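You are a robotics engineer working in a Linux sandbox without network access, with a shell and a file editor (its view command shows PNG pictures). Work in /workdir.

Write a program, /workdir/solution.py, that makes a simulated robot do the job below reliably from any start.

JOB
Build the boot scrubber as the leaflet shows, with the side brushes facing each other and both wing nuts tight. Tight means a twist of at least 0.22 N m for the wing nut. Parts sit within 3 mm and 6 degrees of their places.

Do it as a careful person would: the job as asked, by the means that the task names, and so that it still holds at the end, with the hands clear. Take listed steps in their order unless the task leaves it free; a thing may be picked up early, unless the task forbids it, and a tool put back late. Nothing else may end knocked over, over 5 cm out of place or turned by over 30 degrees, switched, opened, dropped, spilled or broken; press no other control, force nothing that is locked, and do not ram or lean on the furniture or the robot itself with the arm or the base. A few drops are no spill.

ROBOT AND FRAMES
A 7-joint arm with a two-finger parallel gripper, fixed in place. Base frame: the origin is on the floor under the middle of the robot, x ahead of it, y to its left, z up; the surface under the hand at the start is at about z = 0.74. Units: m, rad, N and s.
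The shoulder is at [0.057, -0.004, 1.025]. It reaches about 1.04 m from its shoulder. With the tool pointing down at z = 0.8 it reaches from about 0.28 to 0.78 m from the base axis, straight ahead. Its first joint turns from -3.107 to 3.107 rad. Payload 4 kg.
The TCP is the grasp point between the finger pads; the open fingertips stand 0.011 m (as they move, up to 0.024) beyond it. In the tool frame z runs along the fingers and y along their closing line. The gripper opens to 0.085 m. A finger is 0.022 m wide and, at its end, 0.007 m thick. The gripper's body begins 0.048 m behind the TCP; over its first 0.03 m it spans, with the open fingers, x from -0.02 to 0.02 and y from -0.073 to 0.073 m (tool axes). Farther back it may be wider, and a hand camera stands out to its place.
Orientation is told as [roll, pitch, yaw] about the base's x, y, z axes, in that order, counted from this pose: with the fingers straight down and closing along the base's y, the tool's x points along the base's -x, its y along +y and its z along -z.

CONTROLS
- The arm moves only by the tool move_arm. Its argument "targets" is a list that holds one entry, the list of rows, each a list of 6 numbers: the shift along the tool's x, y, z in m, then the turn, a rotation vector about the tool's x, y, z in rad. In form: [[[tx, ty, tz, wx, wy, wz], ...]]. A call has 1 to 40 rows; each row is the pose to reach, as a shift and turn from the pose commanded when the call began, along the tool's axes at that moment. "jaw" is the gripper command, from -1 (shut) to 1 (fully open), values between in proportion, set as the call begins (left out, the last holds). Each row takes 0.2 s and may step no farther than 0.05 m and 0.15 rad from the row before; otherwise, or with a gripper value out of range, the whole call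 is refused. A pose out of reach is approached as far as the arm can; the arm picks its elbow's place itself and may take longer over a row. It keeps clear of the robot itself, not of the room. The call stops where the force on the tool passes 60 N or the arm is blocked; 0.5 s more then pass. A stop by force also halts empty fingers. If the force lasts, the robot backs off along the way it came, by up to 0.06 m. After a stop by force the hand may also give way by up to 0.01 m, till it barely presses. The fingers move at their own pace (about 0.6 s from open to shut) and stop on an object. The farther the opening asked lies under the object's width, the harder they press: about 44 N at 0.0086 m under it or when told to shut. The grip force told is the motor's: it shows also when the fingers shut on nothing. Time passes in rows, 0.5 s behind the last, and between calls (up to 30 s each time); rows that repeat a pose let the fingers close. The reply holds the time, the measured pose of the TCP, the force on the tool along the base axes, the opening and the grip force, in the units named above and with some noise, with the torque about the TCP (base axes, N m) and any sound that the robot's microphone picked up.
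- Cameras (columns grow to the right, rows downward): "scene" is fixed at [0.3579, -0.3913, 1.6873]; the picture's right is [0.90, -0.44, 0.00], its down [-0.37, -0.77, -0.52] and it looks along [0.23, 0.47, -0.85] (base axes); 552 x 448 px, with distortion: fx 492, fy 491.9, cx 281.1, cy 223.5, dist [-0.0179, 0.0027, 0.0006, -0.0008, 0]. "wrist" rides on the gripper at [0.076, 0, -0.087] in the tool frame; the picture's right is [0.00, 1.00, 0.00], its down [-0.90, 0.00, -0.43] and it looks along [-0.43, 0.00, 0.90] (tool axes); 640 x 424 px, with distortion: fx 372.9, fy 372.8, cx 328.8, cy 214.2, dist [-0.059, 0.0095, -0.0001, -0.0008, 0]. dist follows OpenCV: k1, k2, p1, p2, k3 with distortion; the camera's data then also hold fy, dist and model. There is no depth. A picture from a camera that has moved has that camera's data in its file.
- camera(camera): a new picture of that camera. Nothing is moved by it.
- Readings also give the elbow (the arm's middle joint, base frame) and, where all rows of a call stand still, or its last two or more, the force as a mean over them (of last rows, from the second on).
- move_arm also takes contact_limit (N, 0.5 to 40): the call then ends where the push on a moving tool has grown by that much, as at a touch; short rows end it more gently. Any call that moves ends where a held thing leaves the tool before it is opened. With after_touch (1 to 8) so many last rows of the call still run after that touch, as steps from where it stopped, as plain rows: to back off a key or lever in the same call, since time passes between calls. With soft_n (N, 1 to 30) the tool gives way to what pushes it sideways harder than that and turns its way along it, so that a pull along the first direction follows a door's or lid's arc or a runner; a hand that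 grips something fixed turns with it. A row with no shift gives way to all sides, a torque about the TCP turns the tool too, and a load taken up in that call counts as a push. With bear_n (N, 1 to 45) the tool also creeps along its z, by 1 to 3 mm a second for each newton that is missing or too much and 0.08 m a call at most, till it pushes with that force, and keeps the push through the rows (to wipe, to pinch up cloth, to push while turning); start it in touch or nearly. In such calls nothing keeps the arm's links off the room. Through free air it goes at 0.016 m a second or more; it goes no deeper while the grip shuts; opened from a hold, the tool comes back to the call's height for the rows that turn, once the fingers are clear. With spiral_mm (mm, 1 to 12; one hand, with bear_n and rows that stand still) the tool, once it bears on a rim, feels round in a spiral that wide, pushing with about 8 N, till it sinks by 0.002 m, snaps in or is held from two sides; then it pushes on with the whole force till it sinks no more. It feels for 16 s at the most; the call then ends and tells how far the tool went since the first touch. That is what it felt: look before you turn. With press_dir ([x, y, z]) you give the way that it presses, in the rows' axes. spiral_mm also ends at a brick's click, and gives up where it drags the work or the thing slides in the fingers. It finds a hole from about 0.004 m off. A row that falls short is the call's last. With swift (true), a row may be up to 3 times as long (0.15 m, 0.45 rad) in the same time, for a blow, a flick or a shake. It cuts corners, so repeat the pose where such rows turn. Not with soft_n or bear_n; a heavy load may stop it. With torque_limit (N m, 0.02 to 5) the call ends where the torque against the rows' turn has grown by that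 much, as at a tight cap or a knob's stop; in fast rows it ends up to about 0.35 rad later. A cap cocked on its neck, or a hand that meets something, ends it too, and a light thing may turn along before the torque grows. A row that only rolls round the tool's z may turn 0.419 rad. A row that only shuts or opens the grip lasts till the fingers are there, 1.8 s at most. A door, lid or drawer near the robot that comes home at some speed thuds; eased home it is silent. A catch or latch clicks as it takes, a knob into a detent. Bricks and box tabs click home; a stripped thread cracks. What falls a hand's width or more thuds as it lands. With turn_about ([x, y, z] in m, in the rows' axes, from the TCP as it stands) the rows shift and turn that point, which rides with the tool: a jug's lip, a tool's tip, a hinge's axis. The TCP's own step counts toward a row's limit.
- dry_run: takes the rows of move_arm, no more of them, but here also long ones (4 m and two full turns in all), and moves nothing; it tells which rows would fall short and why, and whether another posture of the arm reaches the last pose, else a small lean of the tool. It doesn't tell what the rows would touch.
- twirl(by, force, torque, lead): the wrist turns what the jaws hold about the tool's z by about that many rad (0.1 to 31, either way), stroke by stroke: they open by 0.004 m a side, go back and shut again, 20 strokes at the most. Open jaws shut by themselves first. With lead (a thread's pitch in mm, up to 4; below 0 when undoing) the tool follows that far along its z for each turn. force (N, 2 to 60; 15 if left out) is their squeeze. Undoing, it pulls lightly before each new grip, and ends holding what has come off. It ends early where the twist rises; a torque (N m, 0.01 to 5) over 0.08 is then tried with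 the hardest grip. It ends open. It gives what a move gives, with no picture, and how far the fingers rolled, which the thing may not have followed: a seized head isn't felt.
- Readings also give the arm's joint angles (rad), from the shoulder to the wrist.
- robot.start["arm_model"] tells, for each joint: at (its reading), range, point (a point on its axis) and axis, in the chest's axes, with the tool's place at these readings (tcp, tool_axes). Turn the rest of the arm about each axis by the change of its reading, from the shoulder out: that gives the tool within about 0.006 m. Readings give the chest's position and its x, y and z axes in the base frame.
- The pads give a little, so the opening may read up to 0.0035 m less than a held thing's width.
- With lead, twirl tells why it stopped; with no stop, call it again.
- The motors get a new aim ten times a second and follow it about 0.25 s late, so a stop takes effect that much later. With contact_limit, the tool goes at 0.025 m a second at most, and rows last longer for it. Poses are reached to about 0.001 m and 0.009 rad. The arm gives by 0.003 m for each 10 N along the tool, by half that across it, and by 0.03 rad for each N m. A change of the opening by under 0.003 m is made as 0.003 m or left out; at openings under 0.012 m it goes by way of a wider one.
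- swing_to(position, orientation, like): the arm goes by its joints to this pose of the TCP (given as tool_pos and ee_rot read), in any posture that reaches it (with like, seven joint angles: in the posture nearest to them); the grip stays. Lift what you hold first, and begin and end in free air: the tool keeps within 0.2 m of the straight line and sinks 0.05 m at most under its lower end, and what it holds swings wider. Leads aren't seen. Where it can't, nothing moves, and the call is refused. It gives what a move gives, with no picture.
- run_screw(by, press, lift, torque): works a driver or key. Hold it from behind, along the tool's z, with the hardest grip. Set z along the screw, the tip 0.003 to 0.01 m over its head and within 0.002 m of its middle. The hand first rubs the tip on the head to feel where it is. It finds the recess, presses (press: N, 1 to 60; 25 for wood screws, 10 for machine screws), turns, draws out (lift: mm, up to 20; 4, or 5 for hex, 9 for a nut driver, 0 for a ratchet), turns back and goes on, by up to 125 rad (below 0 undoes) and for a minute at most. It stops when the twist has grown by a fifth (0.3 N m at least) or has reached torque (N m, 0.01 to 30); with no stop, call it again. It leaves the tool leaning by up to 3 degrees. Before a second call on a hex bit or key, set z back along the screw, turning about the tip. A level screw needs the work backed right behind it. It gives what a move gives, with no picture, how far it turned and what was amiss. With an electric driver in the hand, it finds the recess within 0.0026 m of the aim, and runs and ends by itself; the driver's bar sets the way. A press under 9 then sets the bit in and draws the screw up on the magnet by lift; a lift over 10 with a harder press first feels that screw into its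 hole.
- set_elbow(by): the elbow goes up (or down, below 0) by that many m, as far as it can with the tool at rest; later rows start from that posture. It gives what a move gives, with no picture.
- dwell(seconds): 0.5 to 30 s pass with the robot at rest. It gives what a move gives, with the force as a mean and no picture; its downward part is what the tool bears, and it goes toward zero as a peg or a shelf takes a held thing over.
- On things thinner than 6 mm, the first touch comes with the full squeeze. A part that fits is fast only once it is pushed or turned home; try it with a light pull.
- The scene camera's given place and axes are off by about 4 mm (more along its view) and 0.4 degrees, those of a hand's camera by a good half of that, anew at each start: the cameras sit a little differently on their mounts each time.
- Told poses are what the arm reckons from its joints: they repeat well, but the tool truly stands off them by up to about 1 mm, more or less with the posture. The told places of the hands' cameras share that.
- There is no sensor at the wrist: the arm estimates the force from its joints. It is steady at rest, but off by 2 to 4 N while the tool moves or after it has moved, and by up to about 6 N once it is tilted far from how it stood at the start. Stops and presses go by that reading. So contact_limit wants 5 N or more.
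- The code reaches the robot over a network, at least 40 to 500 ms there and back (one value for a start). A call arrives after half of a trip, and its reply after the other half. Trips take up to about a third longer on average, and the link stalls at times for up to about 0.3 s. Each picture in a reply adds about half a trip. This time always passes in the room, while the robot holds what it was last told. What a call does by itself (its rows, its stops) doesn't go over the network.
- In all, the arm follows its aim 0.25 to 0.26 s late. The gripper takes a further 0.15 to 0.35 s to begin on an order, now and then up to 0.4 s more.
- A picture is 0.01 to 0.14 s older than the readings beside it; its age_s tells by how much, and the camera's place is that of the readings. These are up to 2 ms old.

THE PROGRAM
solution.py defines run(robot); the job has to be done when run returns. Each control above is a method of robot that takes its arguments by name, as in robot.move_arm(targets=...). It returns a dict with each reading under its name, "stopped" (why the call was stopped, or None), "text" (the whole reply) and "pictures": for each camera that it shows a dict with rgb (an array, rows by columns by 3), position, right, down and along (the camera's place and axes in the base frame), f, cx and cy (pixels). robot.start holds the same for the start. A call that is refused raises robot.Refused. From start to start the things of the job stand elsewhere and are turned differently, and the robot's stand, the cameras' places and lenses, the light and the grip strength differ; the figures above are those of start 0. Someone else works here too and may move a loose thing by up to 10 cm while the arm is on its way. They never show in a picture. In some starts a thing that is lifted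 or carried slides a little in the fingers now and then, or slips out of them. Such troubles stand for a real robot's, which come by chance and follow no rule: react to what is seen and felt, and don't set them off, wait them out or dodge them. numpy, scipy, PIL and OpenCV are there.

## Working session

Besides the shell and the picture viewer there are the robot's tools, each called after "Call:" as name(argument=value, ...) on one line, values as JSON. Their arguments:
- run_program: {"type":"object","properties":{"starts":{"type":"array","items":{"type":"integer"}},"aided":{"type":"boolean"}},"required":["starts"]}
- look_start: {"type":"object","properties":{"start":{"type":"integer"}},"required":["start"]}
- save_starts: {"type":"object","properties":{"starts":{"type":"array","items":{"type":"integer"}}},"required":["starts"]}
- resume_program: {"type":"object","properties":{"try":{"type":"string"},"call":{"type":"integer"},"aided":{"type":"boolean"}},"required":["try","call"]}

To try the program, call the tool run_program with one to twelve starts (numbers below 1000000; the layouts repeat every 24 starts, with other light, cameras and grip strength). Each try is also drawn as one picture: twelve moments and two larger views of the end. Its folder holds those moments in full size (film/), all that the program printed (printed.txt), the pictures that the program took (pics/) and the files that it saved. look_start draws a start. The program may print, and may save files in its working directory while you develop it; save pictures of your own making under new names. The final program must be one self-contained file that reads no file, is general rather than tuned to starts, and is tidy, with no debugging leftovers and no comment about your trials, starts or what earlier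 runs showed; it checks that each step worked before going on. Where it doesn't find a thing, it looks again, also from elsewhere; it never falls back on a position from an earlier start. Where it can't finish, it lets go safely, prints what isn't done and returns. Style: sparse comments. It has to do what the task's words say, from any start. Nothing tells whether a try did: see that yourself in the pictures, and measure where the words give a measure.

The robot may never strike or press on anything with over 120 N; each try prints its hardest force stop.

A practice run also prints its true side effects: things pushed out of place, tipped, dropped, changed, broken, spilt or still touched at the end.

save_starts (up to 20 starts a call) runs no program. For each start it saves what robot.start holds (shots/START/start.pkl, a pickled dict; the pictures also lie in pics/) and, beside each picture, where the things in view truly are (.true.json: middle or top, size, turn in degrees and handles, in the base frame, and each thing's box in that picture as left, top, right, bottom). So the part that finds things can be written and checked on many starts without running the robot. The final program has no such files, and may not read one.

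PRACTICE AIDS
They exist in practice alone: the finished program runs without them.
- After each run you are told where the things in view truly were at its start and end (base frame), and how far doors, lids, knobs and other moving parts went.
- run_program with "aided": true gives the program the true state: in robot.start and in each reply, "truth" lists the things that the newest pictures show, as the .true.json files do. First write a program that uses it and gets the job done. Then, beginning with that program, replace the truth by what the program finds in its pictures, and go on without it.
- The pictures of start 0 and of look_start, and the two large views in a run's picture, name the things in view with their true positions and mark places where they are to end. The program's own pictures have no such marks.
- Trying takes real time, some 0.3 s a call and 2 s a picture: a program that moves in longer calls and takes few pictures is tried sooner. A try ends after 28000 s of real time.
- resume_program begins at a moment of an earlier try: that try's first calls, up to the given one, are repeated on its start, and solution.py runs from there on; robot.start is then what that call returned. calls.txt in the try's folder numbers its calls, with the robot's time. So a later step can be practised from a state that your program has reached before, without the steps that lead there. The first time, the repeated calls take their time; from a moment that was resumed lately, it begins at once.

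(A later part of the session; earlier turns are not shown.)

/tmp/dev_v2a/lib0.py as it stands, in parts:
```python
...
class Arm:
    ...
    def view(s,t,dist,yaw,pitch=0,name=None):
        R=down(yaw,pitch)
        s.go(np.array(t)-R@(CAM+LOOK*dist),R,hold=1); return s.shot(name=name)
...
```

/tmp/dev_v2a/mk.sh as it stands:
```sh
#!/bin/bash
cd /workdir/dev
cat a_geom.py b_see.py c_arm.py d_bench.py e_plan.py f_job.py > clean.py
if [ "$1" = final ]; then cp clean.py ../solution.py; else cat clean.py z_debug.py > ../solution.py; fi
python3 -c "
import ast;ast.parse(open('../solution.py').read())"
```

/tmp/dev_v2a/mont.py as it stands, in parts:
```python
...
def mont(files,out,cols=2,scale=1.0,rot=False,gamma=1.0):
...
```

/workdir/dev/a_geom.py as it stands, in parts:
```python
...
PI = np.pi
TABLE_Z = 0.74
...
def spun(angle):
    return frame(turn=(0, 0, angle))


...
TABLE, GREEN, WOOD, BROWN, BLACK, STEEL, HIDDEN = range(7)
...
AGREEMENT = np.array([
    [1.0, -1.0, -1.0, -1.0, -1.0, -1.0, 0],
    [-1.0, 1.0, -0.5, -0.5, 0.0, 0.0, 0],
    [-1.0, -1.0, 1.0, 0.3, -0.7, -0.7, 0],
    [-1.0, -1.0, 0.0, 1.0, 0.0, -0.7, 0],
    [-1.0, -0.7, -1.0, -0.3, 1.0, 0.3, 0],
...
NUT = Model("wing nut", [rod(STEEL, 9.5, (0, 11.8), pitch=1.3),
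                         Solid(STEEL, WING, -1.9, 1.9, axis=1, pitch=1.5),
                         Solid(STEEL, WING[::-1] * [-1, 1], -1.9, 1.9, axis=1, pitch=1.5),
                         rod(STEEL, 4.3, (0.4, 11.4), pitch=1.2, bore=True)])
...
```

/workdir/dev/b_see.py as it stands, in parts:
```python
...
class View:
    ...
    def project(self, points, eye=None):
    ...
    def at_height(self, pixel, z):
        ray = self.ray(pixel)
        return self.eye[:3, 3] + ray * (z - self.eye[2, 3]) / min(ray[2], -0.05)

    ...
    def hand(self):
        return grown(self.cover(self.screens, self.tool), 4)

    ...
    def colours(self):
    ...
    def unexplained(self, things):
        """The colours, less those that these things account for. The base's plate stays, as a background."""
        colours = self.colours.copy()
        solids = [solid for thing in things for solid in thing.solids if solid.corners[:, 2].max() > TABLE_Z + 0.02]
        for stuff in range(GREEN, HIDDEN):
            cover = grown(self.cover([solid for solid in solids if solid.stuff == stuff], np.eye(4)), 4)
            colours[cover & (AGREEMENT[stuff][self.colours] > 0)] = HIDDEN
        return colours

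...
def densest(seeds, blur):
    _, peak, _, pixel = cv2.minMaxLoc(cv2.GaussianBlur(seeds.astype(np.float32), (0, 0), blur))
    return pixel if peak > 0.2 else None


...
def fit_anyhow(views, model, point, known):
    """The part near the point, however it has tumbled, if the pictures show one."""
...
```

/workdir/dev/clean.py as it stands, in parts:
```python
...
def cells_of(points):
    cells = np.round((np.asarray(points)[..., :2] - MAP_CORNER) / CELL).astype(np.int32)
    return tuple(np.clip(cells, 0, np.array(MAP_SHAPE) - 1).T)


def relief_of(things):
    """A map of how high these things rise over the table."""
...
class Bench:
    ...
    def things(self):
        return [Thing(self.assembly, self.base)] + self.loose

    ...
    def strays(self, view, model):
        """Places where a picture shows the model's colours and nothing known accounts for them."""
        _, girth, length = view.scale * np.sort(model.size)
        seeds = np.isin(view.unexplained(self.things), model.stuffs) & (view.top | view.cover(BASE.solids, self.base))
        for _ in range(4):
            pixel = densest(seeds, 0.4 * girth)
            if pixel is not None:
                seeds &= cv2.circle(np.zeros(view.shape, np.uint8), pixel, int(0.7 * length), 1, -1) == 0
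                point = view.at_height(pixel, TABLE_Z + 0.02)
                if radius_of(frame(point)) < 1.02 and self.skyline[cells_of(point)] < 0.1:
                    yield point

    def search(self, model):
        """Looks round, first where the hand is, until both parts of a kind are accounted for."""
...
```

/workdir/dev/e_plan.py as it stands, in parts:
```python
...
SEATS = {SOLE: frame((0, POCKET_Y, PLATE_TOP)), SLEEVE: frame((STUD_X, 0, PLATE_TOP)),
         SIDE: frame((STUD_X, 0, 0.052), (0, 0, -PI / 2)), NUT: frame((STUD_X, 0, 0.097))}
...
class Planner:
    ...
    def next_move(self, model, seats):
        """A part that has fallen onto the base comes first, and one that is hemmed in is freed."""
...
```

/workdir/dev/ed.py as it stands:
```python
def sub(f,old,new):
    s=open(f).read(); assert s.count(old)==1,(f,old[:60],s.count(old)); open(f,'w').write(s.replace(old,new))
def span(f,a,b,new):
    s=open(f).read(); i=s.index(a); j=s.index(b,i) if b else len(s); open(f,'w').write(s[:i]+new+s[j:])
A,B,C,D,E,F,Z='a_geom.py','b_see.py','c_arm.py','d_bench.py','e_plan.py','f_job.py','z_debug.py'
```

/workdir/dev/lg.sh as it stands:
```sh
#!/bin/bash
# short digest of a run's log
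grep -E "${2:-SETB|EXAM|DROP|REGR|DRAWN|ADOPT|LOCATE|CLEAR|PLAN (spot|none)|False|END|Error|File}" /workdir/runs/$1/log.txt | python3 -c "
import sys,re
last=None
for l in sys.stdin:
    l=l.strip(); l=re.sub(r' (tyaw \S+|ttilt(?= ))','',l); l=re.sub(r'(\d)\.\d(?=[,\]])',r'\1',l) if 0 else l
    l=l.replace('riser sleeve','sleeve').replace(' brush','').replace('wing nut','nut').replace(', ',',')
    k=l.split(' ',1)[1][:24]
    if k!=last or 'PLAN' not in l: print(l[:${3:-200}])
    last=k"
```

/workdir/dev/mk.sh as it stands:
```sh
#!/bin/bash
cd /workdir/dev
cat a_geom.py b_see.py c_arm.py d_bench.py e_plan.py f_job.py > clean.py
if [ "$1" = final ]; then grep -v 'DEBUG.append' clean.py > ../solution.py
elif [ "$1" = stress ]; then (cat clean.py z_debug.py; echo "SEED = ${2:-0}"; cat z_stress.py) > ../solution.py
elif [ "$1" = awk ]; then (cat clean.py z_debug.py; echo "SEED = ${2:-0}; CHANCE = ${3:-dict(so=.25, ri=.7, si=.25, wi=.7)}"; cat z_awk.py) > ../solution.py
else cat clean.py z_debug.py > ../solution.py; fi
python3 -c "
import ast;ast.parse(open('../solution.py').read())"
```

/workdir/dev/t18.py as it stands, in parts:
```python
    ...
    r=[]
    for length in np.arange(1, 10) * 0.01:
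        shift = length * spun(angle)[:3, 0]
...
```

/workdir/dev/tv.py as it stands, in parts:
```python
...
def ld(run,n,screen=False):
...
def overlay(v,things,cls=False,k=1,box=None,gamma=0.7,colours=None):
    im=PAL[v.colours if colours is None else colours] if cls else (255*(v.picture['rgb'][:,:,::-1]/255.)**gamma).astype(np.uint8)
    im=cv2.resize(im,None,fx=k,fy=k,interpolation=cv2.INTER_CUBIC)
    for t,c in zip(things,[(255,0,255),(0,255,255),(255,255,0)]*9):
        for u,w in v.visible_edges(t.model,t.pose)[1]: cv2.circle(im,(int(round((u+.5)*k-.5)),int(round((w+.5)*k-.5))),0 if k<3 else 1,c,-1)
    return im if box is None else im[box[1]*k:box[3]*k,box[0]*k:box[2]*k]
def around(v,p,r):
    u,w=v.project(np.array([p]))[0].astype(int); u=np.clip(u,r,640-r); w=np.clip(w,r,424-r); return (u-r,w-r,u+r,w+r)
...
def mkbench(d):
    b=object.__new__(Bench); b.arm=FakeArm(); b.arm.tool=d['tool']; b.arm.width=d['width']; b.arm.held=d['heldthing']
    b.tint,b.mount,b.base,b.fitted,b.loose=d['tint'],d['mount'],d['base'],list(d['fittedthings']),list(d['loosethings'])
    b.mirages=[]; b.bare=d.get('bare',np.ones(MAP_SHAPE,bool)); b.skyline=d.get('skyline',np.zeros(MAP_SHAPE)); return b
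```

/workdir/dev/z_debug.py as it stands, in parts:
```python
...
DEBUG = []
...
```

```bash
cd /workdir/dev; python3 - <<'EOF'
from ed import *
sub(E,"for length in np.arange(1, 10) * 0.01:","for length in np.arange(1, 22) * 0.01:")
EOF
./mk.sh; python3 t18.py | sed -n 5,9p | cut -c1-200; ./lg.sh 020_start16 | tail -22; ls /workdir/runs/020_start16 | head -5; cat tv.py
```

```text
Plan(thing=<tv.Thing object at 0x7fd8eb45b5d0>, tool=array([[ 0.52130141,  0.80445043,  0.28478826,  0.84505584],
       [ 0.70597167, -0.59401979,  0.38567408,  0.11378082],
       [ 0.47942554,  0.        , -0.87758256,  0.78532022],
       [ 0.        ,  0.        ,  0.        ,  1.        ]]), opening=0.0, held=array([[ 0.78193662,  0.26544802,  0.5640146 , -0.01819109],
       [-0.62165735,  0.26527932,  0.73700002, -0.008107  ],
[1067] EXAMINE [866.3,180.0,760.0] [[0.21,0.0,0.0]] [] 2s
[1075] EXAMINE [983.4,-101.6,760.0] [[0.17,0.51,0.43]] [] 3s
[1081] EXAMINE [954.2,-441.4,760.0] [[0.38,0.46,1.0]] [] 3s
[1091] EXAMINE [878.9,302.0,760.0] [[0.35,0.85,0.41]] [] 4s
[1108] REGROUP [-0.688,0.459,0.192,1.094,-0.087,1.599,0.066]
[1118] EXAMINE [885.7,77.3,760.0] [[0.29,0.0,0.0]] [] 2s
[1124] EXAMINE [876.1,121.8,760.0] [[0.43,0.0,0.0]] [] 2s
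[1130] EXAMINE [867.1,46.6,760.0] [[0.34,0.92,0.24]] [] 3s
[1130] SETBACK a nut is nowhere to be seen
[1143] EXAMINE [880.1,222.4,760.0] [[0.29,0.0,0.0]] [] 2s
[1146] EXAMINE [224.1,-111.1,760.0] [] [] 0s
[1152] EXAMINE [866.7,180.1,760.0] [[0.19,0.0,0.0]] [] 2s
[1160] EXAMINE [870.6,-101.9,760.0] [[0.36,0.61,0.49]] [] 3s
[1166] EXAMINE [952.3,-448.5,760.0] [[0.41,0.45,0.98]] [] 3s
[1173] EXAMINE [927.0,-104.4,760.0] [[0.26,0.64,0.44]] [] 3s
[1183] EXAMINE [879.0,299.4,760.0] [[0.35,0.82,0.43]] [] 3s
[1200] REGROUP [-0.731,0.454,0.127,1.1,-0.058,1.592,0.044]
[1210] EXAMINE [885.5,75.7,760.0] [[0.28,0.0,0.0]] [] 3s
[1216] EXAMINE [875.8,120.1,760.0] [[0.45,0.0,0.0]] [] 2s
[1222] EXAMINE [866.9,46.2,760.0] [[0.37,0.91,0.24]] [] 3s
[1222] SETBACK a nut is nowhere to be seen
[1226] END 4321 s real 3617 s sim
calls.txt
film
film.png
log.txt
pics
import sys,pickle,os,time
exec(''.join(open('/workdir/dev/'+f).read() for f in ('a_geom.py','b_see.py','c_arm.py','d_bench.py','e_plan.py')))
from mont import mont; DEBUG=[]
MODELS={m.name:m for m in (BASE,SOLE,SIDE,SLEEVE,NUT)}
PAL=np.array([[200,220,220],[0,160,0],[0,170,255],[20,40,140],[0,0,0],[255,160,120],[128,128,128]],np.uint8)
def ld(run,n,screen=False):
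    d=pickle.load(open(f'/workdir/runs/{run}/v{n}.pkl','rb'))
    held=d['held'] and Thing(MODELS[d['held'][0]],d['held'][1])
    d['heldthing']=held; d['fittedthings']=[Thing(MODELS[a],b) for a,b in d['fitted']]
    d['loosethings']=[Thing(MODELS[a],b,m,m<0) for a,b,m in d['loose']]
    m=d['mount']
    if norm(m[:3,3])<0.02: m=inv(d['tool'])@told_eye(d['picture'])@m
    v=View(d['picture'],d['tool'],finger_solids(d['width'])+(held.solids if held and screen else []),d['tint'],m)
    return v,d
def overlay(v,things,cls=False,k=1,box=None,gamma=0.7,colours=None):
    im=PAL[v.colours if colours is None else colours] if cls else (255*(v.picture['rgb'][:,:,::-1]/255.)**gamma).astype(np.uint8)
    im=cv2.resize(im,None,fx=k,fy=k,interpolation=cv2.INTER_CUBIC)
    for t,c in zip(things,[(255,0,255),(0,255,255),(255,255,0)]*9):
        for u,w in v.visible_edges(t.model,t.pose)[1]: cv2.circle(im,(int(round((u+.5)*k-.5)),int(round((w+.5)*k-.5))),0 if k<3 else 1,c,-1)
    return im if box is None else im[box[1]*k:box[3]*k,box[0]*k:box[2]*k]
def around(v,p,r):
    u,w=v.project(np.array([p]))[0].astype(int); u=np.clip(u,r,640-r); w=np.clip(w,r,424-r); return (u-r,w-r,u+r,w+r)
def cases(pat='015_*'):
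    import glob,re
    out=[]
    for f in sorted(glob.glob(f'/workdir/runs/{pat}/log.txt')):
        for l in open(f):
            m=re.search(r'CASE (\d+) (\d+) (\S+) (\[.*?\]) (\[.*?\]) (\S+) (\S+)',l)
            if m: out.append(dict(run=f.split('/')[-2],first=int(m[1]),last=int(m[2]),model=MODELS[m[3].replace('_',' ')],at=np.array(eval(m[4])),centre=np.array(eval(m[5])),yaw=float(m[6]),tilt=float(m[7])))
    return out
class FakeArm: pass
def mkbench(d):
    b=object.__new__(Bench); b.arm=FakeArm(); b.arm.tool=d['tool']; b.arm.width=d['width']; b.arm.held=d['heldthing']
    b.tint,b.mount,b.base,b.fitted,b.loose=d['tint'],d['mount'],d['base'],list(d['fittedthings']),list(d['loosethings'])
    b.mirages=[]; b.bare=d.get('bare',np.ones(MAP_SHAPE,bool)); b.skyline=d.get('skyline',np.zeros(MAP_SHAPE)); return b
```

```bash
cd /workdir/dev; ./lg.sh 020_start16 | head -30 | cut -c1-170; cat > t19.py <<'EOF'
from tv import *
import glob,re
run='020_start16'; P=np.array([0.725,0.11,0.845]); ims=[]
ns=sorted(int(re.search(r'v(\d+)',f)[1]) for f in glob.glob(f'/workdir/runs/{run}/v*.pkl'))
print(len(ns))
for n in ns[70:]:
    v,d=ld(run,n); u,w=v.project(P[None])[0]
    if 40<u<600 and 40<w<380 and not v.hand[int(w),int(u)] and len(ims)<9:
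        b=mkbench(d); bx=around(v,P,60)
        ims.append(np.hstack([overlay(v,[],k=2,box=bx),overlay(v,[],cls=True,k=2,box=bx),overlay(v,[],cls=True,k=2,box=bx,colours=v.unexplained(b.things))])); print(n,end=' ')
mont(ims,'/workdir/v/a.png',2,0.9)
EOF
python3 t19.py
```

```text
[11] LOCATE [685.3,61.0,740.0] yaw 74.6 tilt 0.0
[25] SETBACK the fingers did not close on what they should have
[36] EXAMINE [358.8,68.7,760.0] [[0.69,0.78,1.0]] ['sole [356.9,71.3,740.0] yaw 64.9 tilt 0.0 m26827x err [-1.1,0.3,0.0] 0'] 3s
[67] DROP sleeve base [74.0,64.0,120.0]
[68] SETBACK the sleeve slipped out of the fingers
[79] EXAMINE [658.8,259.1,760.0] [[0.91,0.95,0.99]] ['sleeve [663.5,259.7,740.0] yaw 129.6 tilt 0.0 m4777x err [-0.5,-0.3,0.0] 180'] 2s
[137] SETBACK the nut slipped out of the fingers
[148] EXAMINE [839.6,26.8,760.0] [[0.62,0.0,0.0]] [] 2s
[154] EXAMINE [828.6,-20.6,760.0] [[0.38,0.53,0.39]] [] 3s
[160] EXAMINE [818.9,-63.9,760.0] [[0.41,0.79,0.31]] [] 3s
[166] EXAMINE [498.3,-108.3,760.0] [[0.79,0.72,1.0]] ['nut [506.3,-110.6,749.7] yaw -112.4 tilt 93.0 m2859x err [-0.8,-0.3,0.2] 90'] 3s
[172] DROP nut base [27.0,-52.0,143.0]
[173] SETBACK the nut slipped out of the fingers
[184] EXAMINE [498.1,-106.5,760.0] [[0.8,0.72,1.0]] ['nut [506.3,-110.6,749.7] yaw -112.4 tilt 93.0 m2316x err [-0.8,-0.3,0.2] 90'] 3s
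[190] EXAMINE [799.5,103.1,760.0] [[0.79,0.55,0.82]] ['nut [506.3,-110.6,749.7] yaw -112.4 tilt 93.0 m2316x err [-0.8,-0.3,0.2] 90','nut [808.9,97.7,749.6] yaw 13.9 tilt 
[190] PLAN spot [0.53,0.45,0.77,0.47,-0.26,1.07] nut [808.9,97.7,749.6] yaw 13.9 tilt 91.7 m1598x err [-0.8,-0.7,0.3] 90 polar [0.75,0.15,0.78,-0.15,-0.22,-0.51] w 21.2 o
[196] SETBACK the nut slipped out of the fingers
[208] EXAMINE [500.9,-102.4,760.0] [[0.79,0.7,1.0]] ['nut [506.3,-110.6,749.7] yaw -112.4 tilt 93.0 m1876x err [-0.8,-0.3,0.2] 90'] 3s
[216] EXAMINE [843.7,105.2,760.0] [[0.37,0.0,0.0]] ['nut [506.3,-110.6,749.7] yaw -112.4 tilt 93.0 m1688x err [-0.8,-0.3,0.2] 90'] 2s
[219] EXAMINE [226.0,-112.3,760.0] [] ['nut [506.3,-110.6,749.7] yaw -112.4 tilt 93.0 m1688x err [-0.8,-0.3,0.2] 90'] 0s
[225] EXAMINE [831.0,63.4,760.0] [[0.38,0.0,0.0]] ['nut [506.3,-110.6,749.7] yaw -112.4 tilt 93.0 m1688x err [-0.8,-0.3,0.2] 90'] 2s
[233] EXAMINE [819.2,-86.4,760.0] [[0.34,0.59,0.47]] ['nut [506.3,-110.6,749.7] yaw -112.4 tilt 93.0 m1520x err [-0.8,-0.3,0.2] 90'] 3s
[239] EXAMINE [953.4,-448.6,760.0] [[0.42,0.47,1.0]] ['nut [506.3,-110.6,749.7] yaw -112.4 tilt 93.0 m1520x err [-0.8,-0.3,0.2] 90'] 3s
[249] EXAMINE [881.0,301.8,760.0] [[0.34,0.84,0.44]] ['nut [506.3,-110.6,749.7] yaw -112.4 tilt 93.0 m1231x err [-0.8,-0.3,0.2] 90'] 2s
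[255] EXAMINE [855.6,278.7,760.0] [[0.36,0.83,0.37]] ['nut [506.3,-110.6,749.7] yaw -112.4 tilt 93.0 m1231x err [-0.8,-0.3,0.2] 90'] 3s
[272] REGROUP [-0.661,0.452,0.166,1.101,-0.075,1.59,0.061]
[282] EXAMINE [861.1,195.7,760.0] [[0.22,0.0,0.0]] ['nut [506.3,-110.6,749.7] yaw -112.4 tilt 93.0 m477x err [-0.8,-0.3,0.2] 90'] 2s
[288] EXAMINE [853.8,234.0,760.0] [[0.33,0.0,0.0]] ['nut [506.3,-110.6,749.7] yaw -112.4 tilt 93.0 m477x err [-0.8,-0.3,0.2] 90'] 2s
[288] SETBACK a nut is nowhere to be seen
[301] EXAMINE [844.7,104.8,760.0] [[0.31,0.0,0.0]] ['nut [506.3,-110.6,749.7] yaw -112.4 tilt 93.0 m386x err [-0.8,-0.3,0.2] 90'] 2s
496
72 80 96 103 104 105 107 111 122 Exception ignored on flushing sys.stdout:
BrokenPipeError: [Errno 32] Broken pipe
```

View /workdir/v/a.png

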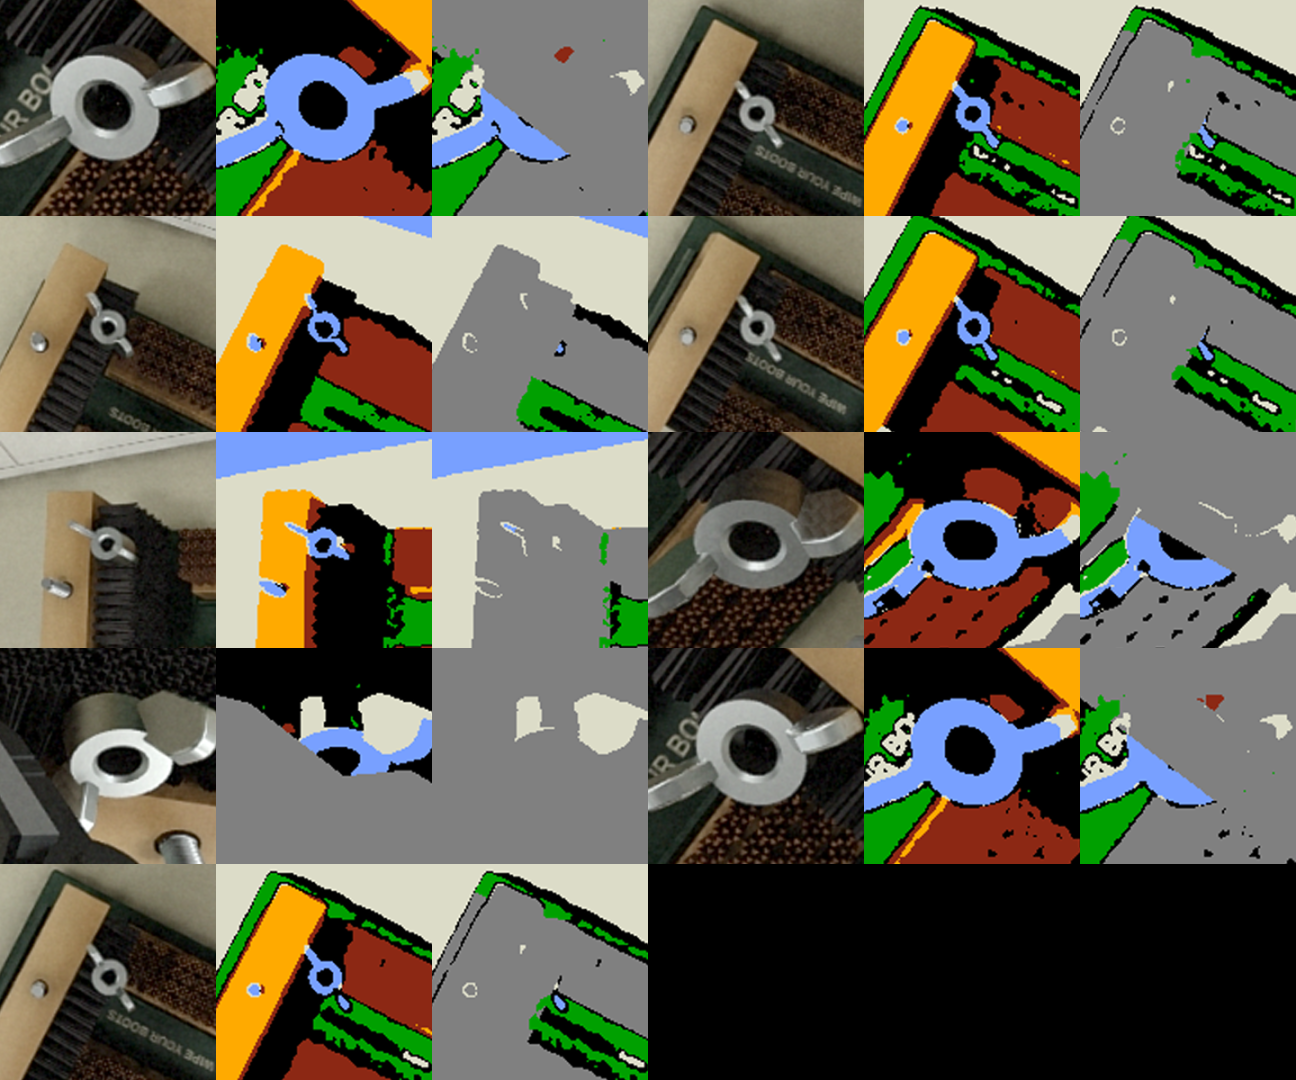

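```bash
cd /workdir/dev; python3 - <<'EOF'
from ed import *
sub(B,"""            colours[cover & (AGREEMENT[stuff][self.colours] > 0)] = HIDDEN
""","""            usual = (AGREEMENT[stuff][self.colours] > 0) & ((self.colours != STEEL) | (stuff == STEEL))
            colours[cover & usual] = HIDDEN
""")
sub(D,"""        for _ in range(4):
            pixel = densest(seeds, 0.4 * girth)
""","""        ground = TABLE_Z + relief_of(self.things[:1])
        for _ in range(4):
            pixel = densest(seeds, 0.4 * girth)
""")
sub(D,"""                point = view.at_height(pixel, TABLE_Z + 0.02)
""","""                ray = (view.at_height(pixel, TABLE_Z + height) for height in np.linspace(0.12, 0.02, 11))
                point = next(point for point in ray if point[2] < ground[cells_of(point)] + 0.021)
""")
EOF
./mk.sh; cat > t19.py <<'EOF'
from tv import *
import glob,re
run='020_start16'; P=np.array([0.725,0.11,0.845]); ims=[]
for n in range(76,135):
    v,d=ld(run,n); u,w=v.project(P[None])[0]
    if v.eye[2,3]>1.15:
        b=mkbench(d); print(n, 0<u<640 and 0<w<424, [np.round(p,3).tolist() for p in b.strays(v,NUT)])
vs=[ld(run,n)[0] for n in (72,104,107)]
t=fit_anyhow(vs,NUT,P,b.things); print(t and t.middle, t and t.pose[2], DEBUG)
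b.loose=[t]; b.measured=True
print(Planner(b).next_move(NUT,[SEATS[NUT],spun(PI)@SEATS[NUT]]))
EOF
python3 t19.py
```

```text
80 True [[0.723, 0.11, 0.85]]
81 False [[0.881, 0.302, 0.76], [0.856, 0.279, 0.76]]
88 True []
89 False []
90 False []
91 True [[0.866, 0.32, 0.76]]
92 True [[0.821, -0.083, 0.76]]
93 False [[0.949, -0.459, 0.76]]
94 False [[0.498, -0.105, 0.76]]
95 False [[0.497, -0.103, 0.76]]
96 True [[0.861, 0.196, 0.76], [0.854, 0.234, 0.76], [0.723, 0.11, 0.85]]
103 True [[0.724, 0.111, 0.85]]
104 True [[0.845, 0.105, 0.76], [0.228, -0.112, 0.76], [0.832, 0.063, 0.76], [0.498, -0.108, 0.76]]
115 False [[0.952, -0.445, 0.76], [0.817, -0.087, 0.76]]
122 True [[0.725, 0.112, 0.85]]
123 False [[0.881, 0.302, 0.76], [0.855, 0.279, 0.76]]
130 True []
131 False []
132 False []
133 True [[0.866, 0.32, 0.76]]
134 True [[0.82, -0.084, 0.76]]
[0.72416259 0.110333   0.84533606] [-7.95080270e-10 -9.86083178e-11  1.00000000e+00  8.34336062e-01] [(0.7398139394726461, np.float64(0.6529069758893907), np.float64(0.5713135379969804))]
Plan(thing=<tv.Thing object at 0x7f3830c2f4d0>, tool=array([[ 6.93951213e-01,  7.20022023e-01, -7.10001605e-11,
         7.24162591e-01],
       [ 7.20022023e-01, -6.93951213e-01,  6.84293618e-11,
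         1.10332998e-01],
       [ 0.00000000e+00, -9.86083178e-11, -1.00000000e+00,
         8.64728504e-01],
       [ 0.00000000e+00,  0.00000000e+00,  0.00000000e+00,
         1.00000000e+00]]), opening=np.float64(0.03), held=array([[-1.00000000e+00,  1.73413653e-16, -7.95080314e-10,
         8.85425067e-12],
       [-1.92471287e-17,  1.00000000e+00,  7.39121248e-18,
         0.00000000e+00],
       [ 7.95080270e-10, -1.29246971e-26, -1.00000000e+00,
         3.03924424e-02],
       [ 0.00000000e+00,  0.00000000e+00,  0.00000000e+00,
         1.00000000e+00]]), width=np.float64(0.019), seat=None, spot=array([[ 0.92866464,  0.37092047,  0.        ,  0.5614789 ],
       [ 0.37092047, -0.92866464,  0.        ,  0.20029705],
       [ 0.        ,  0.        , -1.        ,  0.77139244],
       [ 0.        ,  0.        ,  0.        ,  1.        ]]))
```

Call:
run_program(starts=[24,25,26,27,28,29,30,31,32,33,34,35])

```text
start 24: the program ran to its end; ended at 661 s after 299 calls; force stops 0; side effects: none; picture: runs/021_start24/film.png
truly, at the start (base frame, m): scrubber base middle [0.569, 0.192, 0.795], turned 96.0 degrees; sole brush middle [0.642, 0.52, 0.759], turned 89.0 degrees; riser sleeve middle [0.604, 0.379, 0.76], turned 13.0 degrees; side brush middle [0.755, 0.423, 0.762], turned -19.0 degrees; sole brush middle [0.656, -0.026, 0.759], turned 1.0 degrees; riser sleeve middle [0.56, -0.042, 0.76], turned 61.0 degrees; side brush middle [0.684, -0.241, 0.762], turned 66.0 degrees; wing nut middle [0.778, 0.319, 0.751], turned -34.0 degrees; wing nut middle [0.736, 0.054, 0.751], turned -115.0 degrees
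truly, at the end (base frame, m): scrubber base middle [0.569, 0.192, 0.795], turned 96.0 degrees; sole brush middle [0.53, 0.189, 0.771], turned 96.0 degrees; side brush middle [0.578, 0.113, 0.814], turned -84.0 degrees; sole brush middle [0.609, 0.196, 0.771], turned 97.0 degrees; side brush middle [0.561, 0.271, 0.814], turned 96.0 degrees; wing nut middle [0.559, 0.284, 0.848], turned 54.0 degrees; wing nut middle [0.579, 0.101, 0.848], turned -148.0 degrees; leaflet middle [0.935, 0.061, 0.873], turned -83.0 degrees
The boot scrubber is built and both wing nuts are tight.

start 25: the program ran to its end; ended at 608 s after 285 calls; force stops 0; side effects: none; picture: runs/021_start25/film.png
truly, at the start (base frame, m): scrubber base middle [0.613, 0.119, 0.795], turned 175.0 degrees; sole brush middle [0.496, 0.463, 0.759], turned -131.0 degrees; riser sleeve middle [0.796, 0.215, 0.76], turned 137.0 degrees; side brush middle [0.405, 0.294, 0.762], turned -123.0 degrees; sole brush middle [0.412, 0.016, 0.759], turned 126.0 degrees; riser sleeve middle [0.786, 0.011, 0.76], turned 63.0 degrees; side brush middle [0.745, -0.197, 0.762], turned -38.0 degrees; wing nut middle [0.505, 0.341, 0.751], turned 123.0 degrees; wing nut middle [0.704, -0.069, 0.751], turned 157.0 degrees
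truly, at the end (base frame, m): scrubber base middle [0.613, 0.119, 0.795], turned 175.0 degrees; sole brush middle [0.617, 0.159, 0.771], turned 175.0 degrees; side brush middle [0.533, 0.125, 0.814], turned 175.0 degrees; sole brush middle [0.609, 0.078, 0.771], turned 175.0 degrees; riser sleeve middle [0.704, 0.111, 0.772], turned 61.0 degrees; side brush middle [0.693, 0.111, 0.814], turned -5.0 degrees; wing nut middle [0.521, 0.126, 0.848], turned 52.0 degrees; wing nut middle [0.705, 0.111, 0.848], turned -143.0 degrees; leaflet middle [0.964, 0.158, 0.873], turned -90.0 degrees
The boot scrubber is built and both wing nuts are tight.

start 26: the program ran to its end; ended at 849 s after 378 calls; force stops 0; side effects: none; picture: runs/021_start26/film.png
truly, at the start (base frame, m): scrubber base middle [0.501, 0.119, 0.795], turned -169.0 degrees; sole brush middle [0.739, 0.432, 0.759], turned 41.0 degrees; riser sleeve middle [0.678, 0.158, 0.76], turned 47.0 degrees; side brush middle [0.531, 0.415, 0.762], turned -49.0 degrees; sole brush middle [0.623, -0.044, 0.759], turned -10.0 degrees; riser sleeve middle [0.739, 0.176, 0.76], turned 65.0 degrees; side brush middle [0.51, -0.156, 0.762], turned -11.0 degrees; wing nut middle [0.689, 0.292, 0.751], turned -83.0 degrees; wing nut middle [0.724, -0.162, 0.751], turned 44.0 degrees
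truly, at the end (base frame, m): scrubber base middle [0.501, 0.119, 0.795], turned -169.0 degrees; sole brush middle [0.493, 0.158, 0.771], turned 11.0 degrees; side brush middle [0.58, 0.135, 0.814], turned 11.0 degrees; sole brush middle [0.509, 0.08, 0.771], turned 11.0 degrees; side brush middle [0.423, 0.104, 0.814], turned -169.0 degrees; wing nut middle [0.591, 0.137, 0.848], turned -138.0 degrees; wing nut middle [0.411, 0.101, 0.848], turned 14.0 degrees; leaflet middle [0.881, 0.077, 0.873], turned -89.0 degrees
setback: the sole brush slipped out of the fingers
setback: the riser sleeve slipped out of the fingers
setback: the riser sleeve slipped out of the fingers
setback: the riser sleeve slipped out of the fingers
The boot scrubber is built and both wing nuts are tight.

start 27: the program ran to its end; ended at 653 s after 296 calls; force stops 0; side effects: none; picture: runs/021_start27/film.png
truly, at the start (base frame, m): scrubber base middle [0.648, 0.232, 0.795], turned -79.0 degrees; sole brush middle [0.784, 0.495, 0.759], turned 13.0 degrees; riser sleeve middle [0.538, 0.414, 0.76], turned 168.0 degrees; side brush middle [0.671, 0.586, 0.762], turned 105.0 degrees; sole brush middle [0.649, 0.027, 0.759], turned -116.0 degrees; riser sleeve middle [0.504, 0.144, 0.76], turned 117.0 degrees; side brush middle [0.418, 0.132, 0.762], turned -31.0 degrees; wing nut middle [0.468, 0.365, 0.751], turned 154.0 degrees; wing nut middle [0.307, 0.09, 0.751], turned -163.0 degrees
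truly, at the end (base frame, m): scrubber base middle [0.648, 0.232, 0.795], turned -79.0 degrees; sole brush middle [0.687, 0.239, 0.771], turned 101.0 degrees; side brush middle [0.633, 0.311, 0.814], turned 101.0 degrees; sole brush middle [0.608, 0.225, 0.771], turned -80.0 degrees; riser sleeve middle [0.665, 0.142, 0.772], turned -157.0 degrees; side brush middle [0.663, 0.153, 0.814], turned -80.0 degrees; wing nut middle [0.631, 0.323, 0.848], turned -119.0 degrees; wing nut middle [0.665, 0.142, 0.848], turned -143.0 degrees; leaflet middle [0.883, 0.225, 0.873], turned -90.0 degrees
setback: the side brush slipped out of the fingers
The boot scrubber is built and both wing nuts are tight.

start 28: the program ran to its end; ended at 795 s after 339 calls; force stops 0; side effects: none; picture: runs/021_start28/film.png
truly, at the start (base frame, m): scrubber base middle [0.719, 0.135, 0.795], turned -146.0 degrees; sole brush middle [0.637, 0.51, 0.759], turned 77.0 degrees; riser sleeve middle [0.55, 0.274, 0.76], turned 14.0 degrees; side brush middle [0.445, 0.255, 0.762], turned -12.0 degrees; sole brush middle [0.592, -0.15, 0.759], turned 22.0 degrees; riser sleeve middle [0.898, -0.095, 0.76], turned 175.0 degrees; side brush middle [0.522, -0.021, 0.762], turned -178.0 degrees; wing nut middle [0.508, 0.175, 0.751], turned 89.0 degrees; wing nut middle [0.742, -0.225, 0.751], turned -112.0 degrees
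truly, at the end (base frame, m): scrubber base middle [0.647, 0.107, 0.795], turned -137.0 degrees; sole brush middle [0.621, 0.136, 0.771], turned 43.0 degrees; side brush middle [0.705, 0.163, 0.814], turned 43.0 degrees; sole brush middle [0.676, 0.078, 0.771], turned 43.0 degrees; riser sleeve middle [0.58, 0.044, 0.772], turned -73.0 degrees; side brush middle [0.589, 0.052, 0.814], turned -137.0 degrees; wing nut middle [0.58, 0.043, 0.848], turned 31.0 degrees; wing nut middle [0.714, 0.17, 0.848], turned -145.0 degrees; leaflet middle [0.982, 0.245, 0.873], turned -91.0 degrees
setback: the side brush slipped out of the fingers
The boot scrubber is built and both wing nuts are tight.

start 29: the program ran to its end; ended at 836 s after 364 calls; force stops 0; side effects: none; picture: runs/021_start29/film.png
truly, at the start (base frame, m): scrubber base middle [0.647, 0.062, 0.795], turned 89.0 degrees; sole brush middle [0.678, 0.367, 0.759], turned -40.0 degrees; riser sleeve middle [0.701, 0.239, 0.76], turned -112.0 degrees; side brush middle [0.519, 0.586, 0.762], turned -159.0 degrees; sole brush middle [0.777, 0.22, 0.759], turned 101.0 degrees; riser sleeve middle [0.54, 0.39, 0.76], turned 72.0 degrees; side brush middle [0.457, 0.077, 0.762], turned 28.0 degrees; wing nut middle [0.586, 0.343, 0.751], turned 174.0 degrees; wing nut middle [0.567, -0.11, 0.751], turned 149.0 degrees
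truly, at the end (base frame, m): scrubber base middle [0.647, 0.062, 0.795], turned 88.0 degrees; sole brush middle [0.687, 0.062, 0.771], turned 88.0 degrees; side brush middle [0.645, -0.018, 0.814], turned -92.0 degrees; sole brush middle [0.607, 0.064, 0.771], turned 88.0 degrees; riser sleeve middle [0.645, -0.029, 0.772], turned 126.0 degrees; side brush middle [0.65, 0.142, 0.814], turned 88.0 degrees; wing nut middle [0.649, 0.154, 0.848], turned -138.0 degrees; wing nut middle [0.644, -0.03, 0.848], turned -154.0 degrees; leaflet middle [0.952, 0.209, 0.873], turned -92.0 degrees
setback: the sole brush slipped out of the fingers
setback: the wing nut slipped out of the fingers
The boot scrubber is built and both wing nuts are tight.

start 30: the program ran to its end; ended at 633 s after 284 calls; force stops 0; side effects: none; picture: runs/021_start30/film.png
truly, at the start (base frame, m): scrubber base middle [0.497, 0.205, 0.795], turned 118.0 degrees; sole brush middle [0.573, 0.486, 0.759], turned -157.0 degrees; riser sleeve middle [0.645, 0.392, 0.76], turned -11.0 degrees; side brush middle [0.515, 0.388, 0.762], turned -89.0 degrees; sole brush middle [0.718, 0.041, 0.759], turned 22.0 degrees; riser sleeve middle [0.664, 0.203, 0.76], turned 19.0 degrees; side brush middle [0.478, -0.129, 0.762], turned -101.0 degrees; wing nut middle [0.698, 0.396, 0.751], turned -154.0 degrees; wing nut middle [0.763, 0.135, 0.751], turned 121.0 degrees
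truly, at the end (base frame, m): scrubber base middle [0.497, 0.205, 0.795], turned 118.0 degrees; sole brush middle [0.461, 0.185, 0.771], turned 118.0 degrees; side brush middle [0.534, 0.133, 0.814], turned -62.0 degrees; sole brush middle [0.532, 0.224, 0.771], turned -62.0 degrees; side brush middle [0.459, 0.275, 0.814], turned 118.0 degrees; wing nut middle [0.454, 0.286, 0.848], turned -114.0 degrees; wing nut middle [0.54, 0.123, 0.848], turned -137.0 degrees
The boot scrubber is built and both wing nuts are tight.

start 31: the program ran to its end; ended at 726 s after 328 calls; force stops 0; side effects: none; picture: runs/021_start31/film.png
truly, at the start (base frame, m): scrubber base middle [0.436, 0.128, 0.795], turned -103.0 degrees; sole brush middle [0.684, 0.496, 0.759], turned 13.0 degrees; riser sleeve middle [0.59, 0.438, 0.76], turned 177.0 degrees; side brush middle [0.582, 0.611, 0.762], turned -149.0 degrees; sole brush middle [0.668, 0.084, 0.759], turned 153.0 degrees; riser sleeve middle [0.694, 0.18, 0.76], turned -4.0 degrees; side brush middle [0.483, -0.148, 0.762], turned 8.0 degrees; wing nut middle [0.357, 0.36, 0.751], turned -90.0 degrees; wing nut middle [0.624, 0.27, 0.751], turned 149.0 degrees
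truly, at the end (base frame, m): scrubber base middle [0.436, 0.128, 0.795], turned -103.0 degrees; sole brush middle [0.398, 0.137, 0.771], turned 78.0 degrees; side brush middle [0.419, 0.051, 0.814], turned -103.0 degrees; sole brush middle [0.476, 0.12, 0.771], turned -103.0 degrees; side brush middle [0.454, 0.207, 0.814], turned 78.0 degrees; wing nut middle [0.416, 0.039, 0.848], turned -148.0 degrees; wing nut middle [0.456, 0.218, 0.848], turned -119.0 degrees
setback: the sole brush slipped out of the fingers
setback: the side brush slipped out of the fingers
The boot scrubber is built and both wing nuts are tight.

start 32: the program ran to its end; ended at 738 s after 292 calls; force stops 0; side effects: none; picture: runs/021_start32/film.png
truly, at the start (base frame, m): scrubber base middle [0.645, 0.143, 0.795], turned -114.0 degrees; sole brush middle [0.669, 0.407, 0.759], turned 113.0 degrees; riser sleeve middle [0.601, 0.531, 0.76], turned 26.0 degrees; side brush middle [0.496, 0.522, 0.762], turned 97.0 degrees; sole brush middle [0.611, -0.258, 0.759], turned 31.0 degrees; riser sleeve middle [0.5, 0.084, 0.76], turned -124.0 degrees; side brush middle [0.646, -0.108, 0.762], turned -2.0 degrees; wing nut middle [0.364, 0.342, 0.751], turned -159.0 degrees; wing nut middle [0.484, 0.031, 0.751], turned -95.0 degrees
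truly, at the end (base frame, m): scrubber base middle [0.645, 0.143, 0.795], turned -113.0 degrees; sole brush middle [0.609, 0.159, 0.771], turned -114.0 degrees; riser sleeve middle [0.682, 0.227, 0.772], turned -113.0 degrees; side brush middle [0.614, 0.069, 0.814], turned -114.0 degrees; sole brush middle [0.682, 0.127, 0.771], turned 66.0 degrees; side brush middle [0.677, 0.217, 0.814], turned 66.0 degrees; wing nut middle [0.682, 0.227, 0.848], turned -133.0 degrees; wing nut middle [0.608, 0.058, 0.848], turned -150.0 degrees; leaflet middle [0.888, 0.147, 0.873], turned -91.0 degrees
The boot scrubber is built and both wing nuts are tight.

start 33: the program ran to its end; ended at 779 s after 352 calls; force stops 0; side effects: none; picture: runs/021_start33/film.png
truly, at the start (base frame, m): scrubber base middle [0.62, 0.189, 0.795], turned -84.0 degrees; sole brush middle [0.812, 0.494, 0.759], turned 33.0 degrees; riser sleeve middle [0.487, 0.252, 0.76], turned 28.0 degrees; side brush middle [0.6, 0.577, 0.762], turned 65.0 degrees; sole brush middle [0.646, -0.094, 0.759], turned 83.0 degrees; riser sleeve middle [0.551, -0.001, 0.76], turned 94.0 degrees; side brush middle [0.442, 0.084, 0.762], turned -17.0 degrees; wing nut middle [0.544, 0.409, 0.751], turned 14.0 degrees; wing nut middle [0.42, 0.215, 0.751], turned -153.0 degrees
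truly, at the end (base frame, m): scrubber base middle [0.62, 0.189, 0.795], turned -84.0 degrees; sole brush middle [0.66, 0.193, 0.771], turned 96.0 degrees; side brush middle [0.611, 0.269, 0.814], turned 96.0 degrees; sole brush middle [0.58, 0.184, 0.771], turned -84.0 degrees; side brush middle [0.628, 0.108, 0.814], turned -84.0 degrees; wing nut middle [0.61, 0.28, 0.848], turned 54.0 degrees; wing nut middle [0.629, 0.097, 0.848], turned -144.0 degrees; leaflet middle [0.837, 0.192, 0.873], turned -96.0 degrees
setback: the fingers did not close on what they should have
The boot scrubber is built and both wing nuts are tight.

start 34: the program ran to its end; ended at 570 s after 267 calls; force stops 0; side effects: none; picture: runs/021_start34/film.png
truly, at the start (base frame, m): scrubber base middle [0.453, 0.068, 0.795], turned 155.0 degrees; sole brush middle [0.602, 0.374, 0.759], turned 131.0 degrees; riser sleeve middle [0.545, 0.266, 0.76], turned 48.0 degrees; side brush middle [0.532, 0.507, 0.762], turned -136.0 degrees; sole brush middle [0.705, -0.206, 0.759], turned 49.0 degrees; riser sleeve middle [0.743, 0.078, 0.76], turned 121.0 degrees; side brush middle [0.525, -0.292, 0.762], turned 155.0 degrees; wing nut middle [0.741, 0.22, 0.751], turned 102.0 degrees; wing nut middle [0.658, 0.089, 0.751], turned 5.0 degrees
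truly, at the end (base frame, m): scrubber base middle [0.453, 0.068, 0.795], turned 155.0 degrees; sole brush middle [0.47, 0.104, 0.771], turned 155.0 degrees; side brush middle [0.381, 0.101, 0.814], turned 155.0 degrees; sole brush middle [0.437, 0.032, 0.771], turned -25.0 degrees; side brush middle [0.526, 0.035, 0.814], turned -25.0 degrees; wing nut middle [0.37, 0.106, 0.848], turned 35.0 degrees; wing nut middle [0.537, 0.029, 0.848], turned 29.0 degrees
The boot scrubber is built and both wing nuts are tight.

start 35: the program ran to its end; ended at 649 s after 291 calls; force stops 0; side effects: none; picture: runs/021_start35/film.png
truly, at the start (base frame, m): scrubber base middle [0.649, 0.029, 0.795], turned -51.0 degrees; sole brush middle [0.645, 0.373, 0.759], turned 18.0 degrees; riser sleeve middle [0.601, 0.264, 0.76], turned 6.0 degrees; side brush middle [0.725, 0.487, 0.762], turned 99.0 degrees; sole brush middle [0.76, -0.161, 0.759], turned -15.0 degrees; riser sleeve middle [0.514, -0.152, 0.76], turned -12.0 degrees; side brush middle [0.714, -0.349, 0.762], turned -132.0 degrees; wing nut middle [0.466, 0.266, 0.751], turned -79.0 degrees; wing nut middle [0.589, -0.159, 0.751], turned 133.0 degrees
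truly, at the end (base frame, m): scrubber base middle [0.649, 0.029, 0.795], turned -51.0 degrees; sole brush middle [0.68, 0.054, 0.771], turned -51.0 degrees; side brush middle [0.599, 0.091, 0.814], turned 129.0 degrees; sole brush middle [0.617, 0.004, 0.771], turned -51.0 degrees; riser sleeve middle [0.707, -0.043, 0.772], turned 130.0 degrees; side brush middle [0.699, -0.033, 0.814], turned -51.0 degrees; wing nut middle [0.591, 0.1, 0.848], turned -132.0 degrees; wing nut middle [0.706, -0.042, 0.848], turned -153.0 degrees; leaflet middle [0.919, 0.166, 0.873], turned -93.0 degrees
The boot scrubber is built and both wing nuts are tight.
```

```bash
cd /workdir/runs; ls 021_start28 | grep -v '^v[0-9]'; for d in 021_*; do echo -n "$d: "; grep -h TWIST $d/log.txt | awk '{printf "%s ",$3}'; grep -h END $d/log.txt; done; grep -h EXTRA 021_*/log.txt | sed 's/^\[[0-9]*\] EXTRA //; s/[-0-9.]\+/N/g' | cut -c1-150 | sort | uniq -c | sort -rn | head -20
```

```text
calls.txt
film
film.png
log.txt
pics
printed.txt
solution.py
021_start24: 0.82 0.74 [299] END 1145 s real 661 s sim
021_start25: 0.85 0.73 [285] END 1133 s real 608 s sim
021_start26: 0.79 0.77 [378] END 1387 s real 849 s sim
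021_start27: 0.87 1.09 [296] END 1144 s real 652 s sim
021_start28: 0.9 0.7 [339] END 1325 s real 795 s sim
021_start29: 0.81 0.08 0.82 [364] END 1367 s real 836 s sim
021_start30: 0.85 0.84 [284] END 1185 s real 632 s sim
021_start31: 0.8 0.79 [328] END 1219 s real 726 s sim
021_start32: 0.78 0.88 [292] END 1240 s real 738 s sim
021_start33: 0.81 0.72 [352] END 1319 s real 779 s sim
021_start34: 0.74 0.98 [267] END 1064 s real 570 s sim
021_start35: 0.72 0.75 [291] END 1197 s real 649 s sim
     44 stopped in row N: the force on the tool changed by as much as was asked; the commanded pose now lies on the ro
     25 stopped in row N: the torque grew by the amount asked; the commanded pose is now the measured one
     22 out of reach, approached as far as the arm can: row N
      8 stopped in row N: the held thing left the tool; the commanded pose is now the measured one
      7 the tool went since the first touch: [N, N, N] stopped in row N: it sank and bears again, or is held from two sides; the commanded pose is now the mea
      2 out of reach, approached as far as the arm can: row N (row N: joint N at its end (N is at the shoulder); short
      2 heard: thud stopped in row N: the held thing left the tool; the commanded pose is now the measured one
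```

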